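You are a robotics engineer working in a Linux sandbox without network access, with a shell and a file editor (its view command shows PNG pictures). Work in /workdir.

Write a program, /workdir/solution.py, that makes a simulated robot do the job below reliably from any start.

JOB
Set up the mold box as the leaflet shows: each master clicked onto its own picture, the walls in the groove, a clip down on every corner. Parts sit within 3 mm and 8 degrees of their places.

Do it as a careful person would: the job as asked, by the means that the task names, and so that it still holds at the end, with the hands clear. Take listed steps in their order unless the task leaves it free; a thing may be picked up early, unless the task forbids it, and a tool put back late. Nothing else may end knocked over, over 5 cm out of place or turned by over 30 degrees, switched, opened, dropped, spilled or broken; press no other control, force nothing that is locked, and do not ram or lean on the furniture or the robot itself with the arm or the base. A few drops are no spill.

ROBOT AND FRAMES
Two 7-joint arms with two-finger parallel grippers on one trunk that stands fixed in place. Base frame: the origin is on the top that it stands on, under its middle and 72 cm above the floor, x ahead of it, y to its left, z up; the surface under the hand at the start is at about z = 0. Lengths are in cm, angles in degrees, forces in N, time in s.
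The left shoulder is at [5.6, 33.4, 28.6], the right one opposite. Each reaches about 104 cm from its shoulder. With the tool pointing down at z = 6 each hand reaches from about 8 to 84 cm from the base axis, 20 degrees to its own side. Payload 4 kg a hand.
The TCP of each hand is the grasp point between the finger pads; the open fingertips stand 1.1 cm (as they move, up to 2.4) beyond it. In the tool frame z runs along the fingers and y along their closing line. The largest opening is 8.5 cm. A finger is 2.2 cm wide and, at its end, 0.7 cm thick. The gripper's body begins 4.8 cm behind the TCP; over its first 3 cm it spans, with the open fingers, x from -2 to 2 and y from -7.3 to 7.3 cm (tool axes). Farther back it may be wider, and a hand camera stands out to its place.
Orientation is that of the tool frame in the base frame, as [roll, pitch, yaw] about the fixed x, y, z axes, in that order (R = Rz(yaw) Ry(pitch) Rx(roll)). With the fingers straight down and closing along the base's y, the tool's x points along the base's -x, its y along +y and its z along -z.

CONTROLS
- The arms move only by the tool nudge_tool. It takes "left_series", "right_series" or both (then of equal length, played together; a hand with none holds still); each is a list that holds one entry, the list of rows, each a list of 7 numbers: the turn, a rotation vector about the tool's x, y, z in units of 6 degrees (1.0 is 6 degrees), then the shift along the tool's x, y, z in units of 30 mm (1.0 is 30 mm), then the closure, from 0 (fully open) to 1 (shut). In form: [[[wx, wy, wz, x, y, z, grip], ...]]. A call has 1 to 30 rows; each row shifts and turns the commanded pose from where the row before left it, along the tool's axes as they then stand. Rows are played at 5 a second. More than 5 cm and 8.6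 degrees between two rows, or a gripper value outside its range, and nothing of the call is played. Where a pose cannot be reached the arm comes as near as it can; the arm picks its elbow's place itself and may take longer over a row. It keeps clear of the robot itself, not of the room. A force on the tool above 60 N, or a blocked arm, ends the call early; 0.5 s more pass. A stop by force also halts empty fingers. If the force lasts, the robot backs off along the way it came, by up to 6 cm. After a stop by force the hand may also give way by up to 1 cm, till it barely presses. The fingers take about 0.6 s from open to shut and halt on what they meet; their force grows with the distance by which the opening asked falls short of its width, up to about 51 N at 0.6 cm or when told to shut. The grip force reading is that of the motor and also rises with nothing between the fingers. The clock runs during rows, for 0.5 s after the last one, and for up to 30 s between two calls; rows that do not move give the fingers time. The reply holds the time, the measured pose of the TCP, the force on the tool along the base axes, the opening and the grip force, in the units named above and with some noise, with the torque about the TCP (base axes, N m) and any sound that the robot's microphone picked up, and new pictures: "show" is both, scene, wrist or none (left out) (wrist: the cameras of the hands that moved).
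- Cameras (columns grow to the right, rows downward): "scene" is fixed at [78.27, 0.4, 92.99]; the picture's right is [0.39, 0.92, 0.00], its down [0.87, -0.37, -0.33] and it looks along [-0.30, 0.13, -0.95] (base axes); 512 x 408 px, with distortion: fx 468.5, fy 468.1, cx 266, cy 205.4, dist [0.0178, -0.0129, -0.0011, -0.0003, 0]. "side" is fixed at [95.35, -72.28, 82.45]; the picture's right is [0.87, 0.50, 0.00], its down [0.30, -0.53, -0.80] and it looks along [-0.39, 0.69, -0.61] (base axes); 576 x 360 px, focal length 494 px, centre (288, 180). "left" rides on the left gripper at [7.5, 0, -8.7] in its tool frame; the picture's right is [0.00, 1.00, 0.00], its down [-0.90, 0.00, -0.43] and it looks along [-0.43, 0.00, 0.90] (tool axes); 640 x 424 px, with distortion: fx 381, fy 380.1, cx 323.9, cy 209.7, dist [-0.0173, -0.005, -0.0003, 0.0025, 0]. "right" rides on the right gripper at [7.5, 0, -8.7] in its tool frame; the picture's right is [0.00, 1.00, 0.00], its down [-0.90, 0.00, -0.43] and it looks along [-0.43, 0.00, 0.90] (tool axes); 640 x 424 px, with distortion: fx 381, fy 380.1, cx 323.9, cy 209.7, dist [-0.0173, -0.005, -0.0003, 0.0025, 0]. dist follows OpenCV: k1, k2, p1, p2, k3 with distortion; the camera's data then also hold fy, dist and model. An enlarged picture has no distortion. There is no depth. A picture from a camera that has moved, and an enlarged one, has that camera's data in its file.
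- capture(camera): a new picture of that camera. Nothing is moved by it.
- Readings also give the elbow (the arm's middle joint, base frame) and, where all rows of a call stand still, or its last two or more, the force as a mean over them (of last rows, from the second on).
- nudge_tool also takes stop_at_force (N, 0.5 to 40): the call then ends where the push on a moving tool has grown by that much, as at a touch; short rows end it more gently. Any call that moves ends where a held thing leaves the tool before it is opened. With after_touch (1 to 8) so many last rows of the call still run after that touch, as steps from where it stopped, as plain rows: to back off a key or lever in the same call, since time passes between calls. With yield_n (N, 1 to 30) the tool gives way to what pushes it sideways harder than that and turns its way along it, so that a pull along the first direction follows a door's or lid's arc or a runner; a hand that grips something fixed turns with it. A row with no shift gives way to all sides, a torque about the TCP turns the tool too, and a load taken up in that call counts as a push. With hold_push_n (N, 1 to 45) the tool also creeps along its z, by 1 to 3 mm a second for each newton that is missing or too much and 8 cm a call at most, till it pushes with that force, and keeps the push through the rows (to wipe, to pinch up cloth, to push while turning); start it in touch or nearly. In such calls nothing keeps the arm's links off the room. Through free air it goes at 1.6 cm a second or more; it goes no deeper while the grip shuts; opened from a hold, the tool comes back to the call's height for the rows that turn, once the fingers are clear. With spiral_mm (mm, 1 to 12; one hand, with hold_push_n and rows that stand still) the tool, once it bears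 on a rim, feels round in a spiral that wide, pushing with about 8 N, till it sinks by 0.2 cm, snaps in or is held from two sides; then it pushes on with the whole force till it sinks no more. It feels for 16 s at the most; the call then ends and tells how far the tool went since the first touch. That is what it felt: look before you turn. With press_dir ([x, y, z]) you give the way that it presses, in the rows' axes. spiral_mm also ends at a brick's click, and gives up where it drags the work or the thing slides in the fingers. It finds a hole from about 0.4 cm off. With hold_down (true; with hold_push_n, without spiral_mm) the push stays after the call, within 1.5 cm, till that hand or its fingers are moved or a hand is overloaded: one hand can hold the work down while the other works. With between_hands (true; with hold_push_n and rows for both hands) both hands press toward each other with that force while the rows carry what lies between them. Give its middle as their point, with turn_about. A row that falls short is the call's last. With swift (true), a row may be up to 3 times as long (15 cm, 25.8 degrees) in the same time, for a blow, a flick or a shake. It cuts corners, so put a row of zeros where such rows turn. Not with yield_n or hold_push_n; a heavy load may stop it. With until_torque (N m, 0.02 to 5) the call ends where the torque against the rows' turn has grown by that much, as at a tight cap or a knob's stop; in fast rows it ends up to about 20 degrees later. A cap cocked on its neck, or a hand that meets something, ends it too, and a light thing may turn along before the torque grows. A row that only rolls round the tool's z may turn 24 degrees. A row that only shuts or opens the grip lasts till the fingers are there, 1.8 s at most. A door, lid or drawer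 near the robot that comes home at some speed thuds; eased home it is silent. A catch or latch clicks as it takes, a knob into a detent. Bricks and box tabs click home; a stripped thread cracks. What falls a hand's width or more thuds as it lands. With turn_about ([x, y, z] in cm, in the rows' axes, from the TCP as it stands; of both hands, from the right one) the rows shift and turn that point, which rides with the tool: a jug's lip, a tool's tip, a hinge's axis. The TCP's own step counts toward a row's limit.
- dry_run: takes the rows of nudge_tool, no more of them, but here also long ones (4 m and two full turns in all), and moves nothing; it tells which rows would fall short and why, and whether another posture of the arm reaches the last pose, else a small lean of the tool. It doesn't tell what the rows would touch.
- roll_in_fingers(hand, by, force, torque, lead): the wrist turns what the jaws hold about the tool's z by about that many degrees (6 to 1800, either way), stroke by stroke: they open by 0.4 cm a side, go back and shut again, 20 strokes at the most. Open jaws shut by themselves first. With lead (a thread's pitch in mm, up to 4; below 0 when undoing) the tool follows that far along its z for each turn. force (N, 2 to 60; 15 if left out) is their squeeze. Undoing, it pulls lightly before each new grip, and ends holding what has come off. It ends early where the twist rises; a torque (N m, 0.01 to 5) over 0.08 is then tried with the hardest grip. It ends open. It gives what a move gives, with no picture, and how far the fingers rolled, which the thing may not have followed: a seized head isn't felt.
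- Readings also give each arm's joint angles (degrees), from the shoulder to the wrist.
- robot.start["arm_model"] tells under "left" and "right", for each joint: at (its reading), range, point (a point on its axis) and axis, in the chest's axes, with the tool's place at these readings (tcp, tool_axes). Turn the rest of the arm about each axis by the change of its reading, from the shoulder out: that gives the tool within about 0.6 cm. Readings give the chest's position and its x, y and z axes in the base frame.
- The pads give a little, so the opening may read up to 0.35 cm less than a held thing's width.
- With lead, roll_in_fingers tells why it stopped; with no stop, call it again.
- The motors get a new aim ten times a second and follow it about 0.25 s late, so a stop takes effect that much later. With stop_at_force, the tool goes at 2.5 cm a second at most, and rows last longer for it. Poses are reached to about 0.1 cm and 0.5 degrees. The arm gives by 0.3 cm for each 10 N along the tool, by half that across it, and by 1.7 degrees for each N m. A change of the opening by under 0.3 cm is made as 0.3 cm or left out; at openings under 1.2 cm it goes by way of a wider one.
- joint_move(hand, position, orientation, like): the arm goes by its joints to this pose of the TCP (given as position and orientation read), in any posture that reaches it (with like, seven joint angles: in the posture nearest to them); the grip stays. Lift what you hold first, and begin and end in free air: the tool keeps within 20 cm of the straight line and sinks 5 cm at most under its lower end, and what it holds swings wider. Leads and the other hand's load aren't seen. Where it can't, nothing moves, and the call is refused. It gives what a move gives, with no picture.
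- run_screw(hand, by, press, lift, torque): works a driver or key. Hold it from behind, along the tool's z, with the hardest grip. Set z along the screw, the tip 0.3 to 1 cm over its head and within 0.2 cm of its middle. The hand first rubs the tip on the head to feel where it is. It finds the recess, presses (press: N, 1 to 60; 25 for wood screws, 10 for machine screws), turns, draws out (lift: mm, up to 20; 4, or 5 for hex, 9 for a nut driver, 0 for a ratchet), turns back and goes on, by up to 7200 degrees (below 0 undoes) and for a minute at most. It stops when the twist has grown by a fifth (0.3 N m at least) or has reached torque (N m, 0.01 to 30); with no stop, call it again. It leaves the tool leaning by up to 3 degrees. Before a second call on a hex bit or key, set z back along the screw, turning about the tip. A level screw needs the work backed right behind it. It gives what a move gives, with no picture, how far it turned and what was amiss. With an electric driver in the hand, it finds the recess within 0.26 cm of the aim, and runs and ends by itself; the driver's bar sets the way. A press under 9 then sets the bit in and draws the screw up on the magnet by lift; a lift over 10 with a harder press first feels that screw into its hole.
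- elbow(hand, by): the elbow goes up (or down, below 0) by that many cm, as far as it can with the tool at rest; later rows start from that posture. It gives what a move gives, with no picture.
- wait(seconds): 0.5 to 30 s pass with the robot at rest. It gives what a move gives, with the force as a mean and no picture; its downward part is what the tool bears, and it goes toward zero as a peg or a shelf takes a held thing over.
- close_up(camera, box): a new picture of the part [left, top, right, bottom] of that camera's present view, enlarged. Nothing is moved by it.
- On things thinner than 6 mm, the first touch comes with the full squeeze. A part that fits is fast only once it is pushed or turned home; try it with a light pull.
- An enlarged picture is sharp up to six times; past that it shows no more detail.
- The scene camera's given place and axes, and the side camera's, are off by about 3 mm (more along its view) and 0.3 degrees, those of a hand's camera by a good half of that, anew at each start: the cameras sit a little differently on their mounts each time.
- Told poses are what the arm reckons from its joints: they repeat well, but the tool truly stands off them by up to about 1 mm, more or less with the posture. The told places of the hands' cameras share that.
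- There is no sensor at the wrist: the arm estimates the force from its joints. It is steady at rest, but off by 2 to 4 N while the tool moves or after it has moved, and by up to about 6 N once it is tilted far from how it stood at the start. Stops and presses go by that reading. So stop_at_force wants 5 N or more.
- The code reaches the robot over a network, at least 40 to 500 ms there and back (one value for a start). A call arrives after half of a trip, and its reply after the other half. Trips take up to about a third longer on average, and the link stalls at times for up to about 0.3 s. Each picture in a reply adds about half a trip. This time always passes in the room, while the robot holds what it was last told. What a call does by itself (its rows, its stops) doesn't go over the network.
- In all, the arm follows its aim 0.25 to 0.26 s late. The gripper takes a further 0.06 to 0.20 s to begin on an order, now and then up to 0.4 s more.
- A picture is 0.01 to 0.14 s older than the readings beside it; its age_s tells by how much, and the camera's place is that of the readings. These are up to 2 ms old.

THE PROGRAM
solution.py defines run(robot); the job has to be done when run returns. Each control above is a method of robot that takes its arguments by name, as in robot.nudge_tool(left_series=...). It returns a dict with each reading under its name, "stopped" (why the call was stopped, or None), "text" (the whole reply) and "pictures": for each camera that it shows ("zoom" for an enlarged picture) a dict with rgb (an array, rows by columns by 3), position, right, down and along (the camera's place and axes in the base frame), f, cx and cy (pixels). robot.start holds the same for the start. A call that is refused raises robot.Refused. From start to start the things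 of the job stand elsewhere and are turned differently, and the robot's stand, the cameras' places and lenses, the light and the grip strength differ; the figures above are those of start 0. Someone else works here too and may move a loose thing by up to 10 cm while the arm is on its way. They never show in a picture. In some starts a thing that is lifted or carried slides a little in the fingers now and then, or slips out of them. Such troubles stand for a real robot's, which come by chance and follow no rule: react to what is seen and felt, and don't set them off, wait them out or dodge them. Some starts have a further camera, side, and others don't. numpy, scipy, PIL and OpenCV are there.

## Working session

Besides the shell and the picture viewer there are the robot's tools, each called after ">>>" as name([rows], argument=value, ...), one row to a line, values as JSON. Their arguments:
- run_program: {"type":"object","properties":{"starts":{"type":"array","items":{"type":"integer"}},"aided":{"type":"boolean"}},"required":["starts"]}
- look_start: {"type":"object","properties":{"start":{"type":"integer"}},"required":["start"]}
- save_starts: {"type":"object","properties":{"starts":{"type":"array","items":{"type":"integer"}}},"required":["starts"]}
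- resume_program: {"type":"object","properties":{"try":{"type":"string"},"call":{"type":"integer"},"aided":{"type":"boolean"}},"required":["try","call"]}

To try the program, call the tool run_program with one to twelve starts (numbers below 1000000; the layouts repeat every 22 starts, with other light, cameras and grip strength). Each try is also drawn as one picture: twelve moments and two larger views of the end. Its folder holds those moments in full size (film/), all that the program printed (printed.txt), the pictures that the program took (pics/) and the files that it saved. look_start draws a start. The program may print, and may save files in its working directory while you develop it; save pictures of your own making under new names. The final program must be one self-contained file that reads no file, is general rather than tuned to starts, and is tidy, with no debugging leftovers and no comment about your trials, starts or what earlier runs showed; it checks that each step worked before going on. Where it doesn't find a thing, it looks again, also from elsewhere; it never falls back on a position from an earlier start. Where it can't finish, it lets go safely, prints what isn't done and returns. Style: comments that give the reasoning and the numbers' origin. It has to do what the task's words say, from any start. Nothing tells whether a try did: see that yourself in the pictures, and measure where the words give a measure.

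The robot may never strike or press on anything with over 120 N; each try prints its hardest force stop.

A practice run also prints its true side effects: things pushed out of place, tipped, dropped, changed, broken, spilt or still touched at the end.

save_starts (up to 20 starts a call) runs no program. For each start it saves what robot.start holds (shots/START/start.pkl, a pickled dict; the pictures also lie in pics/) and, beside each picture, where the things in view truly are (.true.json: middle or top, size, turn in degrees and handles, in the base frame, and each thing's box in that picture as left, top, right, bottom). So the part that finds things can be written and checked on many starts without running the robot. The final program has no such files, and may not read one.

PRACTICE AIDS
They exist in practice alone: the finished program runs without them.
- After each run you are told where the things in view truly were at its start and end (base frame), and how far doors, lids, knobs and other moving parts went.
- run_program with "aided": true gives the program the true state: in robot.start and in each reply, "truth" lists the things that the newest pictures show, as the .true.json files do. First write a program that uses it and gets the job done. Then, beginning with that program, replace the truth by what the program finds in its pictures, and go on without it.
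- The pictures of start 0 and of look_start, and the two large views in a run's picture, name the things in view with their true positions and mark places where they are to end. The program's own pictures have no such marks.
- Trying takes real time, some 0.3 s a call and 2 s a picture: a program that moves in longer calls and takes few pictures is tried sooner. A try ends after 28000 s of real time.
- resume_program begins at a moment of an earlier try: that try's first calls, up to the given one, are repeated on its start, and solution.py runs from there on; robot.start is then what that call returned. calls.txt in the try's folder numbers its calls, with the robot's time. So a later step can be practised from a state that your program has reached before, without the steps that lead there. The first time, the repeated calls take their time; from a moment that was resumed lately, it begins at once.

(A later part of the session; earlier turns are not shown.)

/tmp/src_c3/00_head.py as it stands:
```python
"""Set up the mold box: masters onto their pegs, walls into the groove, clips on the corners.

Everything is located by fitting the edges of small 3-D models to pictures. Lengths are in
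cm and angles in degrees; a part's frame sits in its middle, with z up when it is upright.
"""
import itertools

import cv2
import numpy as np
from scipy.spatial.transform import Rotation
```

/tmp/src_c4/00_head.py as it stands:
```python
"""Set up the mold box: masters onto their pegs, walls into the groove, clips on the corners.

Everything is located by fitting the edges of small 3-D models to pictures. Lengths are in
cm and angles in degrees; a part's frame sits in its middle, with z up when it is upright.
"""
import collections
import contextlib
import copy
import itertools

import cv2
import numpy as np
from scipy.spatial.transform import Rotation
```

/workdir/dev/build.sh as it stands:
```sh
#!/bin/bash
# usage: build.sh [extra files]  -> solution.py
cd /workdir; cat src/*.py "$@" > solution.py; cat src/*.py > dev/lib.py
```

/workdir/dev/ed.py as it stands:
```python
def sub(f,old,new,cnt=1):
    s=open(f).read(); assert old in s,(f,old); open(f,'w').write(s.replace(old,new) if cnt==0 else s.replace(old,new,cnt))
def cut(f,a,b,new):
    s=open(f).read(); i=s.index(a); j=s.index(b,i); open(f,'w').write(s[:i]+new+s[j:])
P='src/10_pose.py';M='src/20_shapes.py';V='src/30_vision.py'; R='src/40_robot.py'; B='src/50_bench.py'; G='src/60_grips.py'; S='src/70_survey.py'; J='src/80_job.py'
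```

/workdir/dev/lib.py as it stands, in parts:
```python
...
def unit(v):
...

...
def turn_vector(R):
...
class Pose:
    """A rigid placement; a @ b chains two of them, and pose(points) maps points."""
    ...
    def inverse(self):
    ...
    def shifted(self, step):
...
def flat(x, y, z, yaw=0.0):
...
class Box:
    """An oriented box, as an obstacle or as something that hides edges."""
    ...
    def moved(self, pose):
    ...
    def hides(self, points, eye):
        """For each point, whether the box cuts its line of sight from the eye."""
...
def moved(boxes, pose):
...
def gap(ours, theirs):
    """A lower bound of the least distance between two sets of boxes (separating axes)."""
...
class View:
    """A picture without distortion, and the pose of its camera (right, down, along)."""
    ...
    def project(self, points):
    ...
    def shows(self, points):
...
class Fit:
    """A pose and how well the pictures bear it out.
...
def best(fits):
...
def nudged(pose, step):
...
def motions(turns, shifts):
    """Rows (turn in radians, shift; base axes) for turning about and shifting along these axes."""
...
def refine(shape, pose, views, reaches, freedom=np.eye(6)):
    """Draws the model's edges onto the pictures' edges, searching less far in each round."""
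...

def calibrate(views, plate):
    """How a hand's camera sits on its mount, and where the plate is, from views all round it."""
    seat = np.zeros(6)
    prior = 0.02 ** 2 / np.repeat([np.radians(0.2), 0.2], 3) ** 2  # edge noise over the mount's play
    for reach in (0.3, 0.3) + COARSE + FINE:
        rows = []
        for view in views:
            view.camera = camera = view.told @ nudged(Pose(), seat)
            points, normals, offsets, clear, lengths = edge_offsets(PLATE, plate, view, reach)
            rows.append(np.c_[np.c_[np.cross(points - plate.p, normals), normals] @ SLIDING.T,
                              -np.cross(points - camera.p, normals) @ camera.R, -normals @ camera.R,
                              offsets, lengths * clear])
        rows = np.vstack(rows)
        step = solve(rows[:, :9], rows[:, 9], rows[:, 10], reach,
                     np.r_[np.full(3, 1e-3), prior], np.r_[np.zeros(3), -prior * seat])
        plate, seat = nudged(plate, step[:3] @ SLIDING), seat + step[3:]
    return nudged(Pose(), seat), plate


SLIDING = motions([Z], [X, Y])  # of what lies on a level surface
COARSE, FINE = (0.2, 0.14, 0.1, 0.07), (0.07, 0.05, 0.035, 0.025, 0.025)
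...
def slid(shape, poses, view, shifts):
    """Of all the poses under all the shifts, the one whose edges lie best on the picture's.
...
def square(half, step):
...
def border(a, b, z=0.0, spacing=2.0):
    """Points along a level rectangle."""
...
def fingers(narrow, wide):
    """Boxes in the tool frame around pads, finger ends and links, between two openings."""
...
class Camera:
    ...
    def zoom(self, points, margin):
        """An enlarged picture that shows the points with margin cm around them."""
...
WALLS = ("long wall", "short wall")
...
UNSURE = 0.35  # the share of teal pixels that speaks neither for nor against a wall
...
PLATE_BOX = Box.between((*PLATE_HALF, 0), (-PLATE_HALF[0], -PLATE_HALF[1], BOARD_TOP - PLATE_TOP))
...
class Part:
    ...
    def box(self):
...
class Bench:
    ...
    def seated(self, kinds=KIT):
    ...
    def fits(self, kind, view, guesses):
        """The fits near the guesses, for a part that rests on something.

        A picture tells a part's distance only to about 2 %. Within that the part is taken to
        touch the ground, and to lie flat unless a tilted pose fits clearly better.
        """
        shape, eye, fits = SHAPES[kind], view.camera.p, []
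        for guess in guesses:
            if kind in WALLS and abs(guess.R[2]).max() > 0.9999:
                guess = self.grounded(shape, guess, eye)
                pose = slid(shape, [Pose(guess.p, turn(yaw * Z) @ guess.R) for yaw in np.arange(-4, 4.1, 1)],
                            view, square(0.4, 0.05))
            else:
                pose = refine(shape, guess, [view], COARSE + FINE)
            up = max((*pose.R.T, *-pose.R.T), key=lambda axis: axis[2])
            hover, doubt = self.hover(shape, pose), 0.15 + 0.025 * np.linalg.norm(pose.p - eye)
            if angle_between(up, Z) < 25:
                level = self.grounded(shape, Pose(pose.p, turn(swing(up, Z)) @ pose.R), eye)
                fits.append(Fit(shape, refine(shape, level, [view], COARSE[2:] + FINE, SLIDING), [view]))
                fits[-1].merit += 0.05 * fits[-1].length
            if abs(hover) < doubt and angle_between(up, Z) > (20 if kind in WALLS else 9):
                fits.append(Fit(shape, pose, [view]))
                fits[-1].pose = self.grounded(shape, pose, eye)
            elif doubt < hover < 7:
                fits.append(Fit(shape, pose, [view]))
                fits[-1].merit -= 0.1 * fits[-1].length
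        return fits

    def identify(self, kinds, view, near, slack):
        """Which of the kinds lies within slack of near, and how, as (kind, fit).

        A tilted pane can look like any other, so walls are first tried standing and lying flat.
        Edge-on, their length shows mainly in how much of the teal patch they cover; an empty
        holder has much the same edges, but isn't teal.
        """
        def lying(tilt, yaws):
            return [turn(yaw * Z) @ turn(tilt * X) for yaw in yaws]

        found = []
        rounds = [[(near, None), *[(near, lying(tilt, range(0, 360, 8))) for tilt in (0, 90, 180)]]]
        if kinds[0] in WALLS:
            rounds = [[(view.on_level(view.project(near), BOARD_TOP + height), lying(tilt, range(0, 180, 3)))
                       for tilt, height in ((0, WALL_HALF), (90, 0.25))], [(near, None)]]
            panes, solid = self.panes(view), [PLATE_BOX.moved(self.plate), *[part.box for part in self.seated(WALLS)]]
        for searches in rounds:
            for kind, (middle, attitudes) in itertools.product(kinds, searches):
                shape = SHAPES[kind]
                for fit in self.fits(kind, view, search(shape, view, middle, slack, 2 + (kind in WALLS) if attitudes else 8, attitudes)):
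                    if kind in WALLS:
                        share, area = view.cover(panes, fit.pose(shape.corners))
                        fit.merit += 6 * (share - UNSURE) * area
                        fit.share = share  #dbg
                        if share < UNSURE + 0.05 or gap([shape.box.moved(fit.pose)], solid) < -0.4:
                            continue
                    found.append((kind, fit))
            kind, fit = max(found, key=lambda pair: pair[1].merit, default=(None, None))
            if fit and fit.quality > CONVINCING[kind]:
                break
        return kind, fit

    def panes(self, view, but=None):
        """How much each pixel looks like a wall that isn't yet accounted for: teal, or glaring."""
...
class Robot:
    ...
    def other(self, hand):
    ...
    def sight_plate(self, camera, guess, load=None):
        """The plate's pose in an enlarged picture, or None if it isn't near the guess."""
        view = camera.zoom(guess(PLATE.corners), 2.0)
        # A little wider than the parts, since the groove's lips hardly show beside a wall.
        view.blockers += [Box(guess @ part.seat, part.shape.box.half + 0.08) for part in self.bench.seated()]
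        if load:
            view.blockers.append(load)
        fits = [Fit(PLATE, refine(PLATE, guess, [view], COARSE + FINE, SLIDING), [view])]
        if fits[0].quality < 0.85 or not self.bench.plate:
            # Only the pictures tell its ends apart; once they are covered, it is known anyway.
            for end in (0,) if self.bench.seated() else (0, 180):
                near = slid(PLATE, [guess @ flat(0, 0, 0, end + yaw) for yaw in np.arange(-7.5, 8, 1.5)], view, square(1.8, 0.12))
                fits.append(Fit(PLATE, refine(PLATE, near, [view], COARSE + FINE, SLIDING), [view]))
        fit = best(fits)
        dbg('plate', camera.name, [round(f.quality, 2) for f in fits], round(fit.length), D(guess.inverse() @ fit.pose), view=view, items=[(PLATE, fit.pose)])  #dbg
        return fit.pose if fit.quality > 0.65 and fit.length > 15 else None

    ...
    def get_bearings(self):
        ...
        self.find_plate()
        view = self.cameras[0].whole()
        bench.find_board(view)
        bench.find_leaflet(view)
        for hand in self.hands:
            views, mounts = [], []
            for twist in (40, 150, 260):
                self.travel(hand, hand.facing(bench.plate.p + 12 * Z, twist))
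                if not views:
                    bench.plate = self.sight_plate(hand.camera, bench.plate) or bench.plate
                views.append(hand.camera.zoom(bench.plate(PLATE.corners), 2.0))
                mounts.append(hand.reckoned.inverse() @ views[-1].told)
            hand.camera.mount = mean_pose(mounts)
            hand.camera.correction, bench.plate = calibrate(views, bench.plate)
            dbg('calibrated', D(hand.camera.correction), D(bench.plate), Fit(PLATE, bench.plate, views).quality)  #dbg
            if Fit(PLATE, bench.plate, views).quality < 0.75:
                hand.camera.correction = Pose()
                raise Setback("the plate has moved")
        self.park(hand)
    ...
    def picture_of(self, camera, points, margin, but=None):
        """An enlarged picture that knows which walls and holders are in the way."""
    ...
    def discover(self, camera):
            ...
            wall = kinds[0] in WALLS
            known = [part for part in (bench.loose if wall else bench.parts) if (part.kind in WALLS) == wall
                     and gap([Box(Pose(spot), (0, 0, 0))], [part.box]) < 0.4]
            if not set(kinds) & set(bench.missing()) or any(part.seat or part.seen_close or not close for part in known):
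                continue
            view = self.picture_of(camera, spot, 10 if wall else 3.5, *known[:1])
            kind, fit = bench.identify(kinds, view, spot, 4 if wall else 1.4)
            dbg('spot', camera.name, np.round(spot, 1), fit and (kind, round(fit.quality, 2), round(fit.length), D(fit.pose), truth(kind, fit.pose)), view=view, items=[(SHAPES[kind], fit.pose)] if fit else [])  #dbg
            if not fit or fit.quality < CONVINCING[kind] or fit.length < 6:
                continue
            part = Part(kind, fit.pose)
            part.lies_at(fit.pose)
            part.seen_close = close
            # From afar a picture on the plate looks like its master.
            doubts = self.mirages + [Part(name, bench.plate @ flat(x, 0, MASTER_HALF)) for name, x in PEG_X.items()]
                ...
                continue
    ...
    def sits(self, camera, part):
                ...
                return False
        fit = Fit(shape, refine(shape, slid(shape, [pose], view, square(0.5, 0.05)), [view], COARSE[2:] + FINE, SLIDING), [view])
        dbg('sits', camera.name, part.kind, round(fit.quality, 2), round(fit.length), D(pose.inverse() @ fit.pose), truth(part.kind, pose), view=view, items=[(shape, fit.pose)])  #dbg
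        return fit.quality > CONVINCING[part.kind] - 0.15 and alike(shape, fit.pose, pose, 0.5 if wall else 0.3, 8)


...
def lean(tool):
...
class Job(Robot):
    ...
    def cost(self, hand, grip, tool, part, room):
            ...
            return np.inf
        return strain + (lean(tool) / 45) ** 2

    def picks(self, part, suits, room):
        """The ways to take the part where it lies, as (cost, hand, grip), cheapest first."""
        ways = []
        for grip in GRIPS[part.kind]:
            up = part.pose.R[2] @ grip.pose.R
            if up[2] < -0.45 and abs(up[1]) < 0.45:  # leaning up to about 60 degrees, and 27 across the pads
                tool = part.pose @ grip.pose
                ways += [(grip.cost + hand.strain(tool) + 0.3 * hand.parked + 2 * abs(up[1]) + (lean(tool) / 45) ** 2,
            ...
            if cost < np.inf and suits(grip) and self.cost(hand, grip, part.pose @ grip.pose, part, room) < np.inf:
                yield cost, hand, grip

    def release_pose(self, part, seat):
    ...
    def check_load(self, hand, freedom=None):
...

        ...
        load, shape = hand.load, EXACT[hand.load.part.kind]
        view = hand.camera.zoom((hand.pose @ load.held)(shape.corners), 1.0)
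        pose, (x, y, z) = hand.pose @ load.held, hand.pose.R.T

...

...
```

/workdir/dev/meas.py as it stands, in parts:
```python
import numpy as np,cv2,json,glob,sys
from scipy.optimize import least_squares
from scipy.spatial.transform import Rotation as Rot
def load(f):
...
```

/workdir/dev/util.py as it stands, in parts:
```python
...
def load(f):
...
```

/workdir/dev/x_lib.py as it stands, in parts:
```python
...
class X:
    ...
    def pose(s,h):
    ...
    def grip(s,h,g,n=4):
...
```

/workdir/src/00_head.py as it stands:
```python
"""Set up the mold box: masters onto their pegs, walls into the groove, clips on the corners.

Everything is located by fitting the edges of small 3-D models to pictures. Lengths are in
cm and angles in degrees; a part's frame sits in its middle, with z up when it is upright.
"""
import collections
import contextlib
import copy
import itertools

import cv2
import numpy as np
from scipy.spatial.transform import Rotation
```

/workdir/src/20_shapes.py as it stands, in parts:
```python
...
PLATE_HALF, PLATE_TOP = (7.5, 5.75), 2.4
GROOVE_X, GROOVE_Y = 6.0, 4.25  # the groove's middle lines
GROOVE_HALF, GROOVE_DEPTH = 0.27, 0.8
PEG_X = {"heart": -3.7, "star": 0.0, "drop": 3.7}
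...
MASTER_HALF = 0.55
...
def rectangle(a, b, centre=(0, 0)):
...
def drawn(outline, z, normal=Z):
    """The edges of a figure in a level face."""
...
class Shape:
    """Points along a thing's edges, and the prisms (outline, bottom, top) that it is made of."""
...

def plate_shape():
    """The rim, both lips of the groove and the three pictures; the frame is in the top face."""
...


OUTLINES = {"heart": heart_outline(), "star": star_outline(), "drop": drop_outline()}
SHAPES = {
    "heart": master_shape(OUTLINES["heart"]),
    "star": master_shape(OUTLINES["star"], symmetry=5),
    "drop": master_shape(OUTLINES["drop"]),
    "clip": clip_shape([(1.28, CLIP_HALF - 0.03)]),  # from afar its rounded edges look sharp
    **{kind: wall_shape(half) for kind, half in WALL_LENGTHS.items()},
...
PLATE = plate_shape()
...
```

View /workdir/view/a.png

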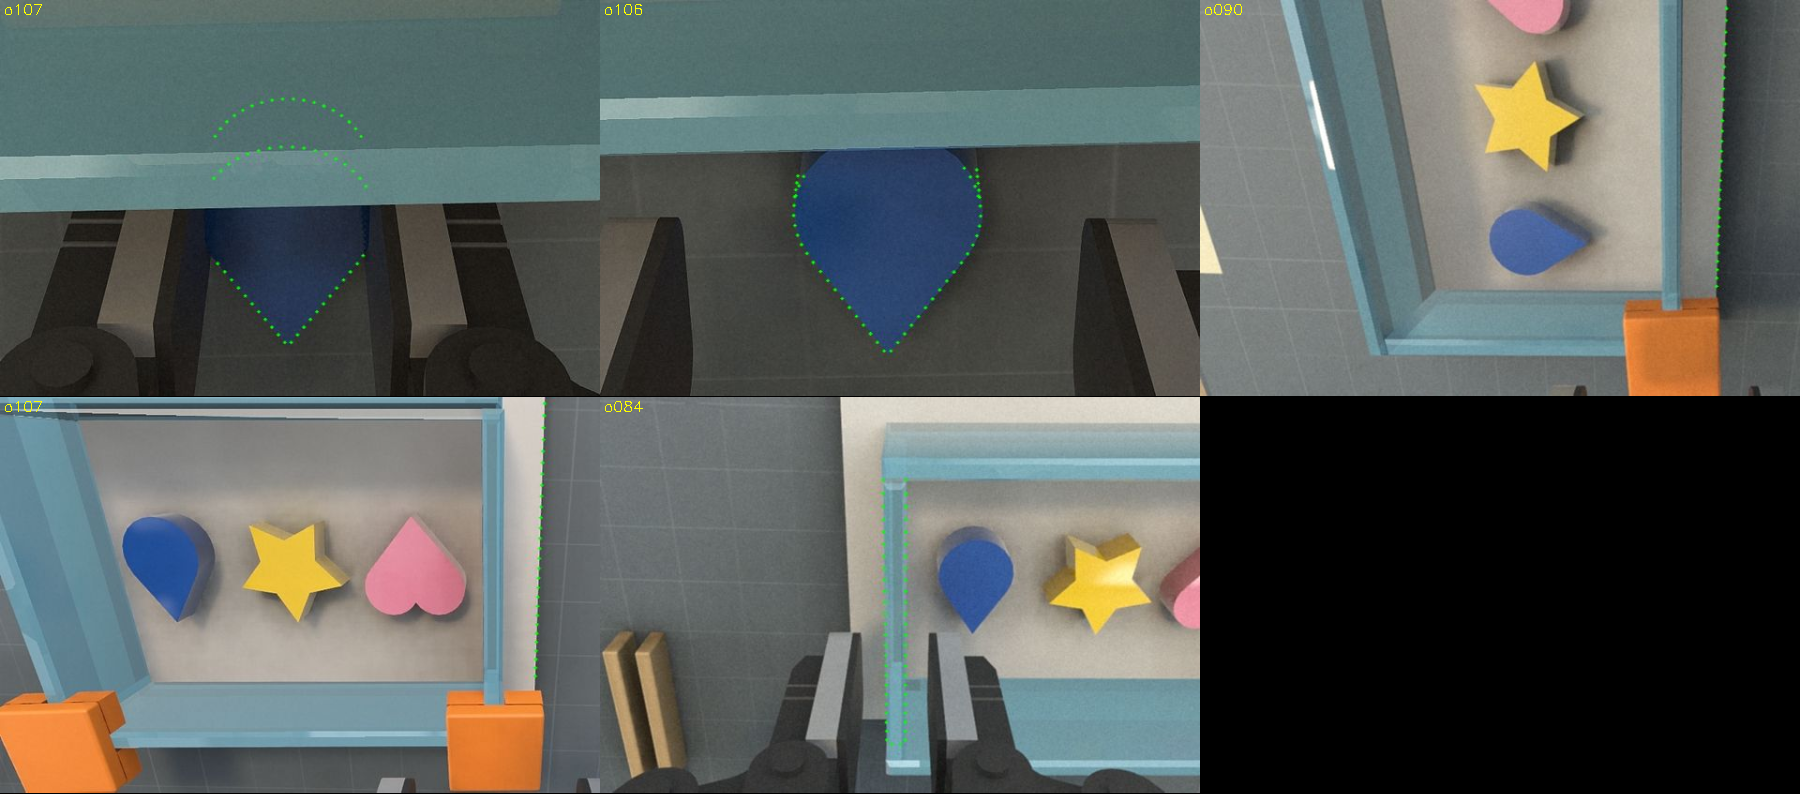

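```bash
cd /workdir; cat > /tmp/e.py <<'EOF'
from ed import *
sub('src/00_head.py','import itertools\n','import functools\nimport itertools\n')
sub('src/00_head.py','from scipy.spatial','from scipy.optimize import least_squares\nfrom scipy.spatial')
cut(M,'def plate_shape():','OUTLINES = {','''@functools.cache
def plate_shape(*masters):
    """The rim, both lips of the groove, and the three pictures or the tops of the masters that
    cover them. The frame is in the plate's top face."""
    edges = drawn(rectangle(*PLATE_HALF), 0)
    for lip in (-GROOVE_HALF, GROOVE_HALF):
        edges += drawn(rectangle(GROOVE_X + lip, GROOVE_Y + lip), 0)
    for name, outline in OUTLINES.items():
        size, z = (1, 2 * MASTER_HALF) if name in masters else (0.985, 0)
        edges += drawn(size * outline + (PEG_X[name], 0), z)
    return Shape(edges, spacing=0.3)


''')
cut(V,'def calibrate(','SLIDING = ','''def plate_in(view, guess):
    """The plate's pose for a camera whose own pose may be several millimetres off in any way."""
    ray = unit(guess.p - view.camera.p)
    guesses = [slid(PLATE, [guess.shifted(deeper * ray) @ flat(0, 0, 0, yaw) for yaw in (-1.5, 0, 1.5)], view, square(1.8, 0.1))
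               for deeper in np.arange(-0.9, 1, 0.3)]
    return best([Fit(PLATE, refine(PLATE, guess, [view], COARSE + FINE), [view]) for guess in guesses]).pose


def calibrate(views, guess):
    """How a hand's camera sits on its mount, and where the plate is, from views all round it."""
    marks = border(GROOVE_X, GROOVE_Y, spacing=3)
    pixels = [view.project(plate_in(view, guess)(marks)) for view in views]
    play = np.repeat([np.radians(0.2), 0.2], 3)  # of the mount

    def misfit(x):
        errors = [x[3:] / play]
        for view, seen in zip(views, pixels):
            view.camera = view.told @ nudged(Pose(), x[3:])
            errors.append((view.project(nudged(guess, x[:3] @ SLIDING)(marks)) - seen).ravel() / 0.6)  # pixels
        return np.concatenate(errors)

    x = least_squares(misfit, np.zeros(9), x_scale=np.r_[0.01, 1, 1, play]).x
    misfit(x)
    return nudged(Pose(), x[3:]), nudged(guess, x[:3] @ SLIDING)


''')
sub(S,'''                if not views:
                    bench.plate = self.sight_plate(hand.camera, bench.plate) or bench.plate
''','')
sub(S,'views.append(hand.camera.zoom(bench.plate(PLATE.corners), 2.0))','views.append(hand.camera.zoom(bench.plate(PLATE.corners), 2.5))')
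cut(S,'        view = camera.zoom(guess(PLATE.corners), 2.0)\n        # A little','        fit = best(fits)','''        covered = [part.kind for part in self.bench.seated(PEG_X) if part.home]
        shape, view = plate_shape(*covered), camera.zoom(guess(PLATE.corners), 2.0)
        # Walls count a little wider, since the groove's lips hardly show beside them.
        view.blockers += [Box(guess @ part.seat, part.shape.box.half + (-0.05 if part.kind in covered else 0.08))
                          for part in self.bench.seated()]
        if load:
            view.blockers.append(load)
        fits = [Fit(shape, refine(shape, guess, [view], COARSE + FINE, SLIDING), [view])]
        if fits[0].quality < 0.85 or not self.bench.plate:
            for end in (0,) if covered else (0, 180):  # only the pictures tell its ends apart
                near = slid(shape, [guess @ flat(0, 0, 0, end + yaw) for yaw in np.arange(-7.5, 8, 1.5)], view, square(1.8, 0.12))
                fits.append(Fit(shape, refine(shape, near, [view], COARSE + FINE, SLIDING), [view]))
''')
sub(S,'view=view, items=[(PLATE, fit.pose)])','view=view, items=[(shape, fit.pose)])')
sub(S,'''        fit = Fit(shape, refine(shape, slid(shape, [pose], view, square(0.5, 0.05)), [view], COARSE[2:] + FINE, SLIDING), [view])
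''','''        axes = pose.R.T[wall:2]  # a wall's ends seldom show, and the groove holds it lengthwise
        near = slid(shape, [pose], view, square(0.5, 0.05)[:, wall:2] @ axes)
        fit = Fit(shape, refine(shape, near, [view], COARSE[2:] + FINE, motions([Z], axes)), [view])
''')
sub(J,'view = hand.camera.zoom((hand.pose @ load.held)(shape.corners), 1.0)','view = self.picture_of(hand.camera, (hand.pose @ load.held)(shape.corners), 1.0, load.part)')
# plausibility
sub(B,'''                fits[-1].merit -= 0.1 * fits[-1].length
        return fits
''','''                fits[-1].merit -= 0.1 * fits[-1].length
        return [fit for fit in fits if self.credible(kind, view, fit.pose)]

    def credible(self, kind, view, pose):
        """A fit doesn't count if it is mostly hidden, or if it goes through something else."""
        shape, solid = SHAPES[kind], [PLATE_BOX.moved(self.plate), *[part.box for part in self.seated(WALLS)]]
        if kind in WALLS:
            return gap([shape.box.moved(pose)], solid) > -0.4
        solid += self.holders + [part.box for part in self.loose if part.kind in WALLS]
        return view.shows(pose(shape.points)).mean() > 0.4 and gap([Box(pose, (0.3, 0.3, 0.3))], solid) > 0
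''')
sub(B,"            panes, solid = self.panes(view), [PLATE_BOX.moved(self.plate), *[part.box for part in self.seated(WALLS)]]\n","            panes = self.panes(view)\n")
sub(B,"if share < UNSURE + 0.05 or gap([shape.box.moved(fit.pose)], solid) < -0.4:","if share < UNSURE + 0.05:")
sub(S," or fit.length < 6:"," or fit.length < 5:")
sub(J,'''        return strain + (lean(tool) / 45) ** 2

''','''        return strain + (lean(tool) / 45) ** 2

    def blindness(self, hand, tool, part):
        """The share of the part that walls hide from the hand's camera."""
        points, eye = part.pose(part.shape.points[::9]), (tool @ hand.camera.mount).p
        return np.any([np.zeros(len(points), bool)] + [other.box.hides(points, eye) for other in self.bench.parts
                                                       if other.kind in WALLS and other is not part], 0).mean()

''')
sub(J,'''                yield cost, hand, grip
''','''                yield cost + 2 * self.blindness(hand, part.pose @ grip.pose, part), hand, grip
''')
EOF
PYTHONPATH=dev python /tmp/e.py; dev/build.sh dev/debug.py; cat > dev/c3.py <<'EOF'
from util import *
import re,time
def nums(s): return [float(x) for x in re.findall(r'-?\d+\.?\d*',s)]
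for d in sorted(glob.glob('runs/0[12][7890]_start*'))[int(sys.argv[1])::2]:
    if not glob.glob(d+'/log.txt') or '010' in d: continue
    lines=open(d+'/log.txt').read().split('\n')
    cal=[l for l in lines if 'calibrated' in l]; v=nums(re.findall('<([^>]*)>',cal[0])[1]); g=flat(v[0]+.7,v[1]-.6,2.4,v[5]+.5)
    fs=[f for f in sorted(glob.glob(d+'/pics/*zoom.png'))[:14] if load(f)['position'][2]<30]
    views=[View(load(f)) for f in fs[1:4]]
    for x in views: x.blockers=moved(fingers(8.5,8.5),x.told@Pose((7.5,0,-8.7),np.array([[0,1,0],[-.9,0,-.43],[-.43,0,.9]]).T).inverse())
    t=time.time(); c,p=calibrate(views,g)
    print(d,np.round(c.p,2),np.round(turn_vector(c.R),1),np.round(p.p[:2],2),round(Fit(PLATE,p,views).quality,2),'%.1fs'%(time.time()-t),'| was',cal[0][18:90])
EOF
dev/both c3; ls runs/020_start4/pics | grep scene | head
```

```text
runs/017_start3 [ 0.11  0.02 -0.12] [ 0.   0.  -0.1] [5.007e+01 4.000e-02] 0.94 4.4s | was  <0.02 0.04 -0.10|0.1 0.3 0.0> <50.07 0.05 2.40|0.0 0.0 89.4> 0.93332754
runs/018_start2 [-0.17 -0.2   0.16] [-0.1 -0.   0. ] [49.95 -0.05] 0.97 4.3s | was  <-0.18 -0.22 0.16|-0.1 0.0 -0.0> <49.95 -0.05 2.40|0.0 0.0 89.9> 0.9752
runs/019_start5 [ 0.07 -0.07  0.03] [-0.1 -0.  -0. ] [49.99  9.94] 0.94 4.2s | was  <0.07 -0.12 0.02|-0.2 -0.1 0.0> <49.99 9.94 2.40|0.0 0.0 90.0> 0.945053
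runs/020_start13 [ 0.17 -0.08 -0.08] [ 0.   0.  -0.2] [50.09  9.9 ] 0.95 4.2s | was  <0.18 -0.10 -0.09|-0.1 -0.0 -0.2> <50.09 9.90 2.40|0.0 0.0 90.0> 0.9549
runs/020_start4 [ 0.17 -0.21  0.37] [-0.1  0.1  0. ] [50.09  9.91] 0.98 4.3s | was  <0.16 -0.27 0.37|-0.2 0.1 0.1> <50.63 9.91 2.40|0.0 0.0 89.8> 0.5470905
runs/017_start8 [-0.09 -0.02 -0.4 ] [-0.  -0.1 -0. ] [50.11 -0.1 ] 0.97 4.3s | was  <-0.07 -0.04 -0.41|-0.1 -0.1 -0.0> <50.11 -0.10 2.40|0.0 0.0 90.0> 0.97
runs/018_start3 [ 0.1  -0.02 -0.13] [-0.  0.  0.] [5.009e+01 5.000e-02] 0.96 4.3s | was  <0.03 -0.04 -0.12|-0.1 0.2 0.1> <50.09 0.05 2.40|0.0 0.0 89.3> 0.959242
runs/019_start7 [-0.1   0.12 -0.03] [0.1 0.  0. ] [50.   10.08] 0.97 4.2s | was  <-0.12 0.14 -0.04|0.1 0.1 -0.0> <50.00 10.08 2.40|0.0 0.0 90.1> 0.97554
runs/020_start17 [-0.05  0.22  0.19] [-0.   0.  -0.1] [ 4.235e+01 -2.000e-02] 0.97 4.3s | was  <-0.03 -0.06 0.06|-0.0 0.0 -0.0> <42.03 0.03 2.40|0.0 0.0 45.0> 0.57652
runs/020_start6 [ 0.12 -0.16 -0.41] [-0.   0.1  0. ] [ 4.249e+01 -1.000e-02] 0.96 4.3s | was  <-0.09 -0.03 -0.36|-0.1 0.0 0.0> <41.87 0.46 2.40|0.0 0.0 45.1> 0.35570
000_scene.json
000_scene.png
005_scene.json
005_scene.png
007_scene.json
007_scene.png
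021_scene.json
021_scene.png
036_scene.json
036_scene.png
```

```bash
cd /workdir && ls && wc -l src/*.py && cat dev/build.sh && ls runs | tail -20
```

```text
dev
pics
runs
shots
solution.py
src
start0
view
   16 src/00_head.py
  117 src/10_pose.py
  183 src/20_shapes.py
  297 src/30_vision.py
  225 src/40_robot.py
  237 src/50_bench.py
   85 src/60_grips.py
  222 src/70_survey.py
  604 src/80_job.py
 1986 total
#!/bin/bash
# usage: build.sh [extra files]  -> solution.py
cd /workdir; cat src/*.py "$@" > solution.py; cat src/*.py > dev/lib.py
013_start58
013_start59
013_start60
013_start61
013_start65
014_start2
015_start0
015_start3
016_start3
016_start8
017_start3
017_start8
018_start2
018_start3
019_start5
019_start7
020_start13
020_start17
020_start4
020_start6
```

```bash
cd /workdir && cat src/00_head.py src/10_pose.py src/20_shapes.py
```

```text
"""Set up the mold box: masters onto their pegs, walls into the groove, clips on the corners.

Everything is located by fitting the edges of small 3-D models to pictures. Lengths are in
cm and angles in degrees; a part's frame sits in its middle, with z up when it is upright.
"""
import collections
import contextlib
import copy
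import functools
import itertools

import cv2
import numpy as np
from scipy.optimize import least_squares
from scipy.spatial.transform import Rotation


# ---------------------------------------------------------------------------------- poses

X, Y, Z = np.eye(3)
DOWN = np.diag([-1.0, 1.0, -1.0])  # the tool's axes with the fingers down, closing along y


def unit(v):
    return v / np.maximum(np.linalg.norm(v, axis=-1, keepdims=True), 1e-12)


def turn(vector):
    """The rotation matrix of a rotation vector in degrees."""
    return Rotation.from_rotvec(vector, degrees=True).as_matrix()


def turn_vector(R):
    return Rotation.from_matrix(R).as_rotvec(degrees=True)


def angle_between(a, b):
    return np.degrees(np.arccos(np.clip(unit(a) @ unit(b), -1, 1)))


def swing(a, b):
    """The rotation vector that takes direction a to direction b by the shortest way."""
    axis = np.cross(a, b)
    if np.linalg.norm(axis) < 1e-9:
        axis = np.cross(a, X if abs(unit(a)[0]) < 0.9 else Y)
    return unit(axis) * angle_between(a, b)


def heading(v):
    return np.degrees(np.arctan2(v[1], v[0]))


class Pose:
    """A rigid placement; a @ b chains two of them, and pose(points) maps points."""

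    def __init__(self, p=(0, 0, 0), R=np.eye(3)):
        self.p, self.R = np.array(p, float), np.array(R, float)

    def __matmul__(self, other):
        return Pose(self(other.p), self.R @ other.R)

    def __call__(self, points):
        return np.asarray(points, float) @ self.R.T + self.p

    def inverse(self):
        return Pose(-self.R.T @ self.p, self.R.T)

    def shifted(self, step):
        return Pose(self.p + step, self.R)

    def raised(self, height):
        """The pose, lifted to this height if it is lower."""
        return self.shifted(max(height - self.p[2], 0) * Z)

    def tilt(self):
        return angle_between(self.R[:, 2], Z)

    def levelled(self):
        return Pose(self.p, turn(swing(self.R[:, 2], Z)) @ self.R)


def flat(x, y, z, yaw=0.0):
    return Pose((x, y, z), turn(yaw * Z))


def turned(a, b):
    """The angle between two poses."""
    return np.degrees(np.arccos(np.clip((np.trace(a.R.T @ b.R) - 1) / 2, -1, 1)))


def mean_pose(poses):
    return Pose(np.mean([pose.p for pose in poses], 0), Rotation.from_matrix([pose.R for pose in poses]).mean().as_matrix())


class Box:
    """An oriented box, as an obstacle or as something that hides edges."""

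    def __init__(self, pose, half):
        self.pose, self.half = pose, np.array(half, float)

    @staticmethod
    def between(low, high):
        low, high = np.array(low, float), np.array(high, float)
        return Box(Pose((low + high) / 2), abs(high - low) / 2)

    def moved(self, pose):
        return Box(pose @ self.pose, self.half)

    def hides(self, points, eye):
        """For each point, whether the box cuts its line of sight from the eye."""
        back = self.pose.inverse()
        start = back(eye)
        ray = back(points) - start
        ray[abs(ray) < 1e-9] = 1e-9
        a, b = (-self.half - start) / ray, (self.half - start) / ray
        enter, leave = np.minimum(a, b).max(1), np.maximum(a, b).min(1)
        return (enter < leave) & (enter < 1) & (leave > 0)


def moved(boxes, pose):
    return [box.moved(pose) for box in boxes]


def gap(ours, theirs):
    """A lower bound of the least distance between two sets of boxes (separating axes)."""
    Ra, pa, ha = (np.array(v)[:, None] for v in zip(*[(b.pose.R.T, b.pose.p, b.half) for b in ours]))
    Rb, pb, hb = (np.array(v)[None] for v in zip(*[(b.pose.R.T, b.pose.p, b.half) for b in theirs]))
    Ra, Rb = np.broadcast_arrays(Ra, Rb)
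    crossed = np.cross(Ra[:, :, :, None], Rb[:, :, None]).reshape(*Ra.shape[:2], 9, 3)
    axes = np.concatenate([Ra, Rb, unit(crossed + 1e-9 * Z)], axis=2)
    reach = sum((abs(axes @ R.swapaxes(2, 3)) * h[:, :, None]).sum(3) for R, h in ((Ra, ha), (Rb, hb)))
    return (abs(axes @ (pb - pa)[..., None])[..., 0] - reach).max(2).min()


# --------------------------------------------------------------------------------- models
# All sizes were measured in enlarged pictures from a calibrated hand camera.

BOARD_HALF, BOARD_TOP = (30, 16), 1.0  # the board lies on the table, whose top is z = 0
PLATE_HALF, PLATE_TOP = (7.5, 5.75), 2.4
GROOVE_X, GROOVE_Y = 6.0, 4.25  # the groove's middle lines
GROOVE_HALF, GROOVE_DEPTH = 0.27, 0.8
PEG_X = {"heart": -3.7, "star": 0.0, "drop": 3.7}
PEG_HEIGHT = 0.5
SOCKET_HALF = 0.315
MASTER_HALF = 0.55
WALL_HALF = 2.4
WALL_LENGTHS = {"long wall": 6.25, "short wall": 3.95}  # half of each
CLIP_HALF, CLIP_SLOT = 0.8, 1.0  # half its height; the depth of its crossed slots


def rectangle(a, b, centre=(0, 0)):
    return np.array([(a, b), (-a, b), (-a, -b), (a, -b)], float) + centre


def arc(centre, radius, start, end):
    a = np.radians(np.linspace(start, end, int(abs(end - start) / 14) + 1))
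    return np.c_[np.cos(a), np.sin(a)] * radius + centre


def heart_outline():
    lobe = arc((0.69, 0.535), 0.815, -41.0, 147.8)
    return np.vstack([[(0, -1.5)], lobe, lobe[-2::-1] * (-1, 1)])


def star_outline():
    a = np.radians(90 + 36 * np.arange(10))
    return np.c_[np.cos(a), np.sin(a)] * np.tile([1.58, 0.845], 5)[:, None]


def drop_outline():
    return np.vstack([[(0, 1.6)], arc((0, -0.4), 1.08, 147.3, 392.7)])


def ring(outline, z):
    return np.c_[outline, np.full(len(outline), z)]


def loft(*rings):
    """The edges (start, end, normal, normal) of a solid through rings that run anticlockwise
    and are listed from the bottom up."""
    n = len(rings[0])
    sides = [unit(np.cross(np.roll(a, -1, 0) - a, b - a)) for a, b in zip(rings, rings[1:])]
    faces = [np.tile(-Z, (n, 1)), *sides, np.tile(Z, (n, 1))]
    edges = []
    for k, a in enumerate(rings):
        edges += zip(a, np.roll(a, -1, 0), faces[k], faces[k + 1])
    for a, b, side in zip(rings, rings[1:], sides):
        edges += zip(a, b, side, np.roll(side, 1, 0))
    return edges


def drawn(outline, z, normal=Z):
    """The edges of a figure in a level face."""
    points = ring(outline, z)
    return [(a, b, normal, normal) for a, b in zip(points, np.roll(points, -1, 0))]


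class Shape:
    """Points along a thing's edges, and the prisms (outline, bottom, top) that it is made of."""

    CELL = 0.04  # the grid on which the thing hides its own edges
    ROUND = np.cos(np.radians(25))  # faces that meet at a flatter angle form a curved side

    def __init__(self, edges, prisms=(), spacing=0.15, symmetry=(np.eye(3),)):
        rows = []
        for a, b, n1, n2 in edges:
            length = np.linalg.norm(b - a)
            count = max(1, round(length / spacing))
            rows += [(a + (b - a) * (i + 0.5) / count, (b - a) / length, n1, n2, length / count)
                     for i in range(count)]
        self.points, self.tangents, self.n1, self.n2, self.lengths = map(np.array, zip(*rows))
        meet = (self.n1 * self.n2).sum(1)
        self.curved = (meet > self.ROUND) & (meet < 0.9999)
        self.corners = np.array([p for edge in edges for p in edge[:2]])
        self.box = Box.between(self.corners.min(0), self.corners.max(0))
        self.radius = np.linalg.norm(self.corners, axis=1).max()
        self.symmetry = symmetry
        self.solid = None
        if prisms:
            self.cells = int(self.radius / self.CELL) + 2
            self.solid = np.zeros((2 * self.cells,) * 3, bool)
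            for outline, bottom, top in prisms:
                layer = np.zeros(self.solid.shape[:2], np.uint8)
                cv2.fillPoly(layer, [self.cell(outline)[:, ::-1].astype(np.int32)], 1)
                # Shrunk by a cell, so that a face doesn't hide its own edges.
                layer = cv2.erode(layer, np.ones((3, 3), np.uint8)) > 0
                self.solid[layer, self.cell(bottom) + 1:self.cell(top)] = True

    def cell(self, points):
        return np.clip(np.floor(np.divide(points, self.CELL)).astype(int) + self.cells,
                       0, 2 * self.cells - 1)

    def visible(self, eye):
        """Which edge points show from an eye given in the thing's frame."""
        rays = unit(eye - self.points)
        a, b = (rays * self.n1).sum(1), (rays * self.n2).sum(1)
        seen = np.where(self.curved, a * b < 0, np.maximum(a, b) > 0.02)
        if self.solid is not None:
            steps = np.arange(0.1, 1.5 * self.radius, 0.14)[:, None, None]
            seen[seen] = ~self.solid[tuple(self.cell(self.points[seen] + steps * rays[seen]).T)].any(1)
        return seen

    def silhouette(self):
        """The same thing without the edges inside its outline."""
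        shape = copy.copy(self)
        shape.curved = np.ones_like(self.curved)
        return shape

    def nearest_twin(self, pose, other):
        """Of the poses in which the thing looks the same, the one turned most like the other."""
        return max((Pose(pose.p, pose.R @ S) for S in self.symmetry),
                   key=lambda twin: np.trace(twin.R.T @ other.R))


def turns_about_z(count):
    return [turn(360 / count * i * Z) for i in range(count)]


def master_shape(outline, socket=True, symmetry=1):
    edges = loft(ring(outline, -MASTER_HALF), ring(outline, MASTER_HALF))
    if socket:
        edges += drawn(rectangle(SOCKET_HALF, SOCKET_HALF), -MASTER_HALF, -Z)
    return Shape(edges, [(outline, -MASTER_HALF, MASTER_HALF)], symmetry=turns_about_z(symmetry))


def clip_shape(shoulder):
    """A square cap on four chamfered legs. The shoulder is its profile, as (half width, z)."""
    roof = CLIP_SLOT - CLIP_HALF
    edges = loft(*[ring(rectangle(half, half), z) for half, z in [(1.3, roof), *shoulder]])
    prisms = [(rectangle(1.27, 1.27), roof, CLIP_HALF - 0.04)]
    for centre in rectangle(0.79, 0.79):
        leg = rectangle(0.51, 0.51, centre)
        foot = rectangle(0.31, 0.31, centre)
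        edges += [edge for edge in loft(ring(foot, -CLIP_HALF), ring(leg, 0.2 - CLIP_HALF), ring(leg, roof))
                  if edge[3][2] < 0.5]  # but not the leg's top, which lies against the cap
        prisms += [(leg, 0.2 - CLIP_HALF, roof), (foot, -CLIP_HALF, 0)]
    return Shape(edges, prisms, symmetry=turns_about_z(4))


def wall_shape(half_length, sunk=0.0):
    """A pane 5 mm thick, chamfered all round at top and bottom, so the same either way up."""
    levels = [(0, sunk - WALL_HALF)] if sunk else [(0.14, -WALL_HALF), (0, 0.15 - WALL_HALF)]
    levels += [(0, WALL_HALF - 0.15), (0.14, WALL_HALF)]
    return Shape(loft(*[ring(rectangle(half_length - less, 0.25 - less), z) for less, z in levels]),
                 spacing=0.3, symmetry=[np.eye(3), *turn(180 * np.eye(3))])


@functools.cache
def plate_shape(*masters):
    """The rim, both lips of the groove, and the three pictures or the tops of the masters that
    cover them. The frame is in the plate's top face."""
    edges = drawn(rectangle(*PLATE_HALF), 0)
    for lip in (-GROOVE_HALF, GROOVE_HALF):
        edges += drawn(rectangle(GROOVE_X + lip, GROOVE_Y + lip), 0)
    for name, outline in OUTLINES.items():
        size, z = (1, 2 * MASTER_HALF) if name in masters else (0.985, 0)
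        edges += drawn(size * outline + (PEG_X[name], 0), z)
    return Shape(edges, spacing=0.3)


OUTLINES = {"heart": heart_outline(), "star": star_outline(), "drop": drop_outline()}
SHAPES = {
    "heart": master_shape(OUTLINES["heart"]),
    "star": master_shape(OUTLINES["star"], symmetry=5),
    "drop": master_shape(OUTLINES["drop"]),
    "clip": clip_shape([(1.28, CLIP_HALF - 0.03)]),  # from afar its rounded edges look sharp
    **{kind: wall_shape(half) for kind, half in WALL_LENGTHS.items()},
}
# For measuring from close by. Edges that show through a wall would mislead.
EXACT = {**SHAPES, "clip": clip_shape(arc((1.12, CLIP_HALF - 0.18), 0.18, 0, 90)),
         **{kind: SHAPES[kind].silhouette() for kind in WALL_LENGTHS}}
IN_SEAT = {**EXACT, **{kind: wall_shape(half, GROOVE_DEPTH).silhouette() for kind, half in WALL_LENGTHS.items()}}
PLATE = plate_shape()
SOCKET = Shape(drawn(rectangle(SOCKET_HALF, SOCKET_HALF), -MASTER_HALF, -Z), spacing=0.05)
BOARD = Shape(loft(*[ring(rectangle(*BOARD_HALF), z) for z in (-BOARD_TOP, 0)]), spacing=1.5)
```

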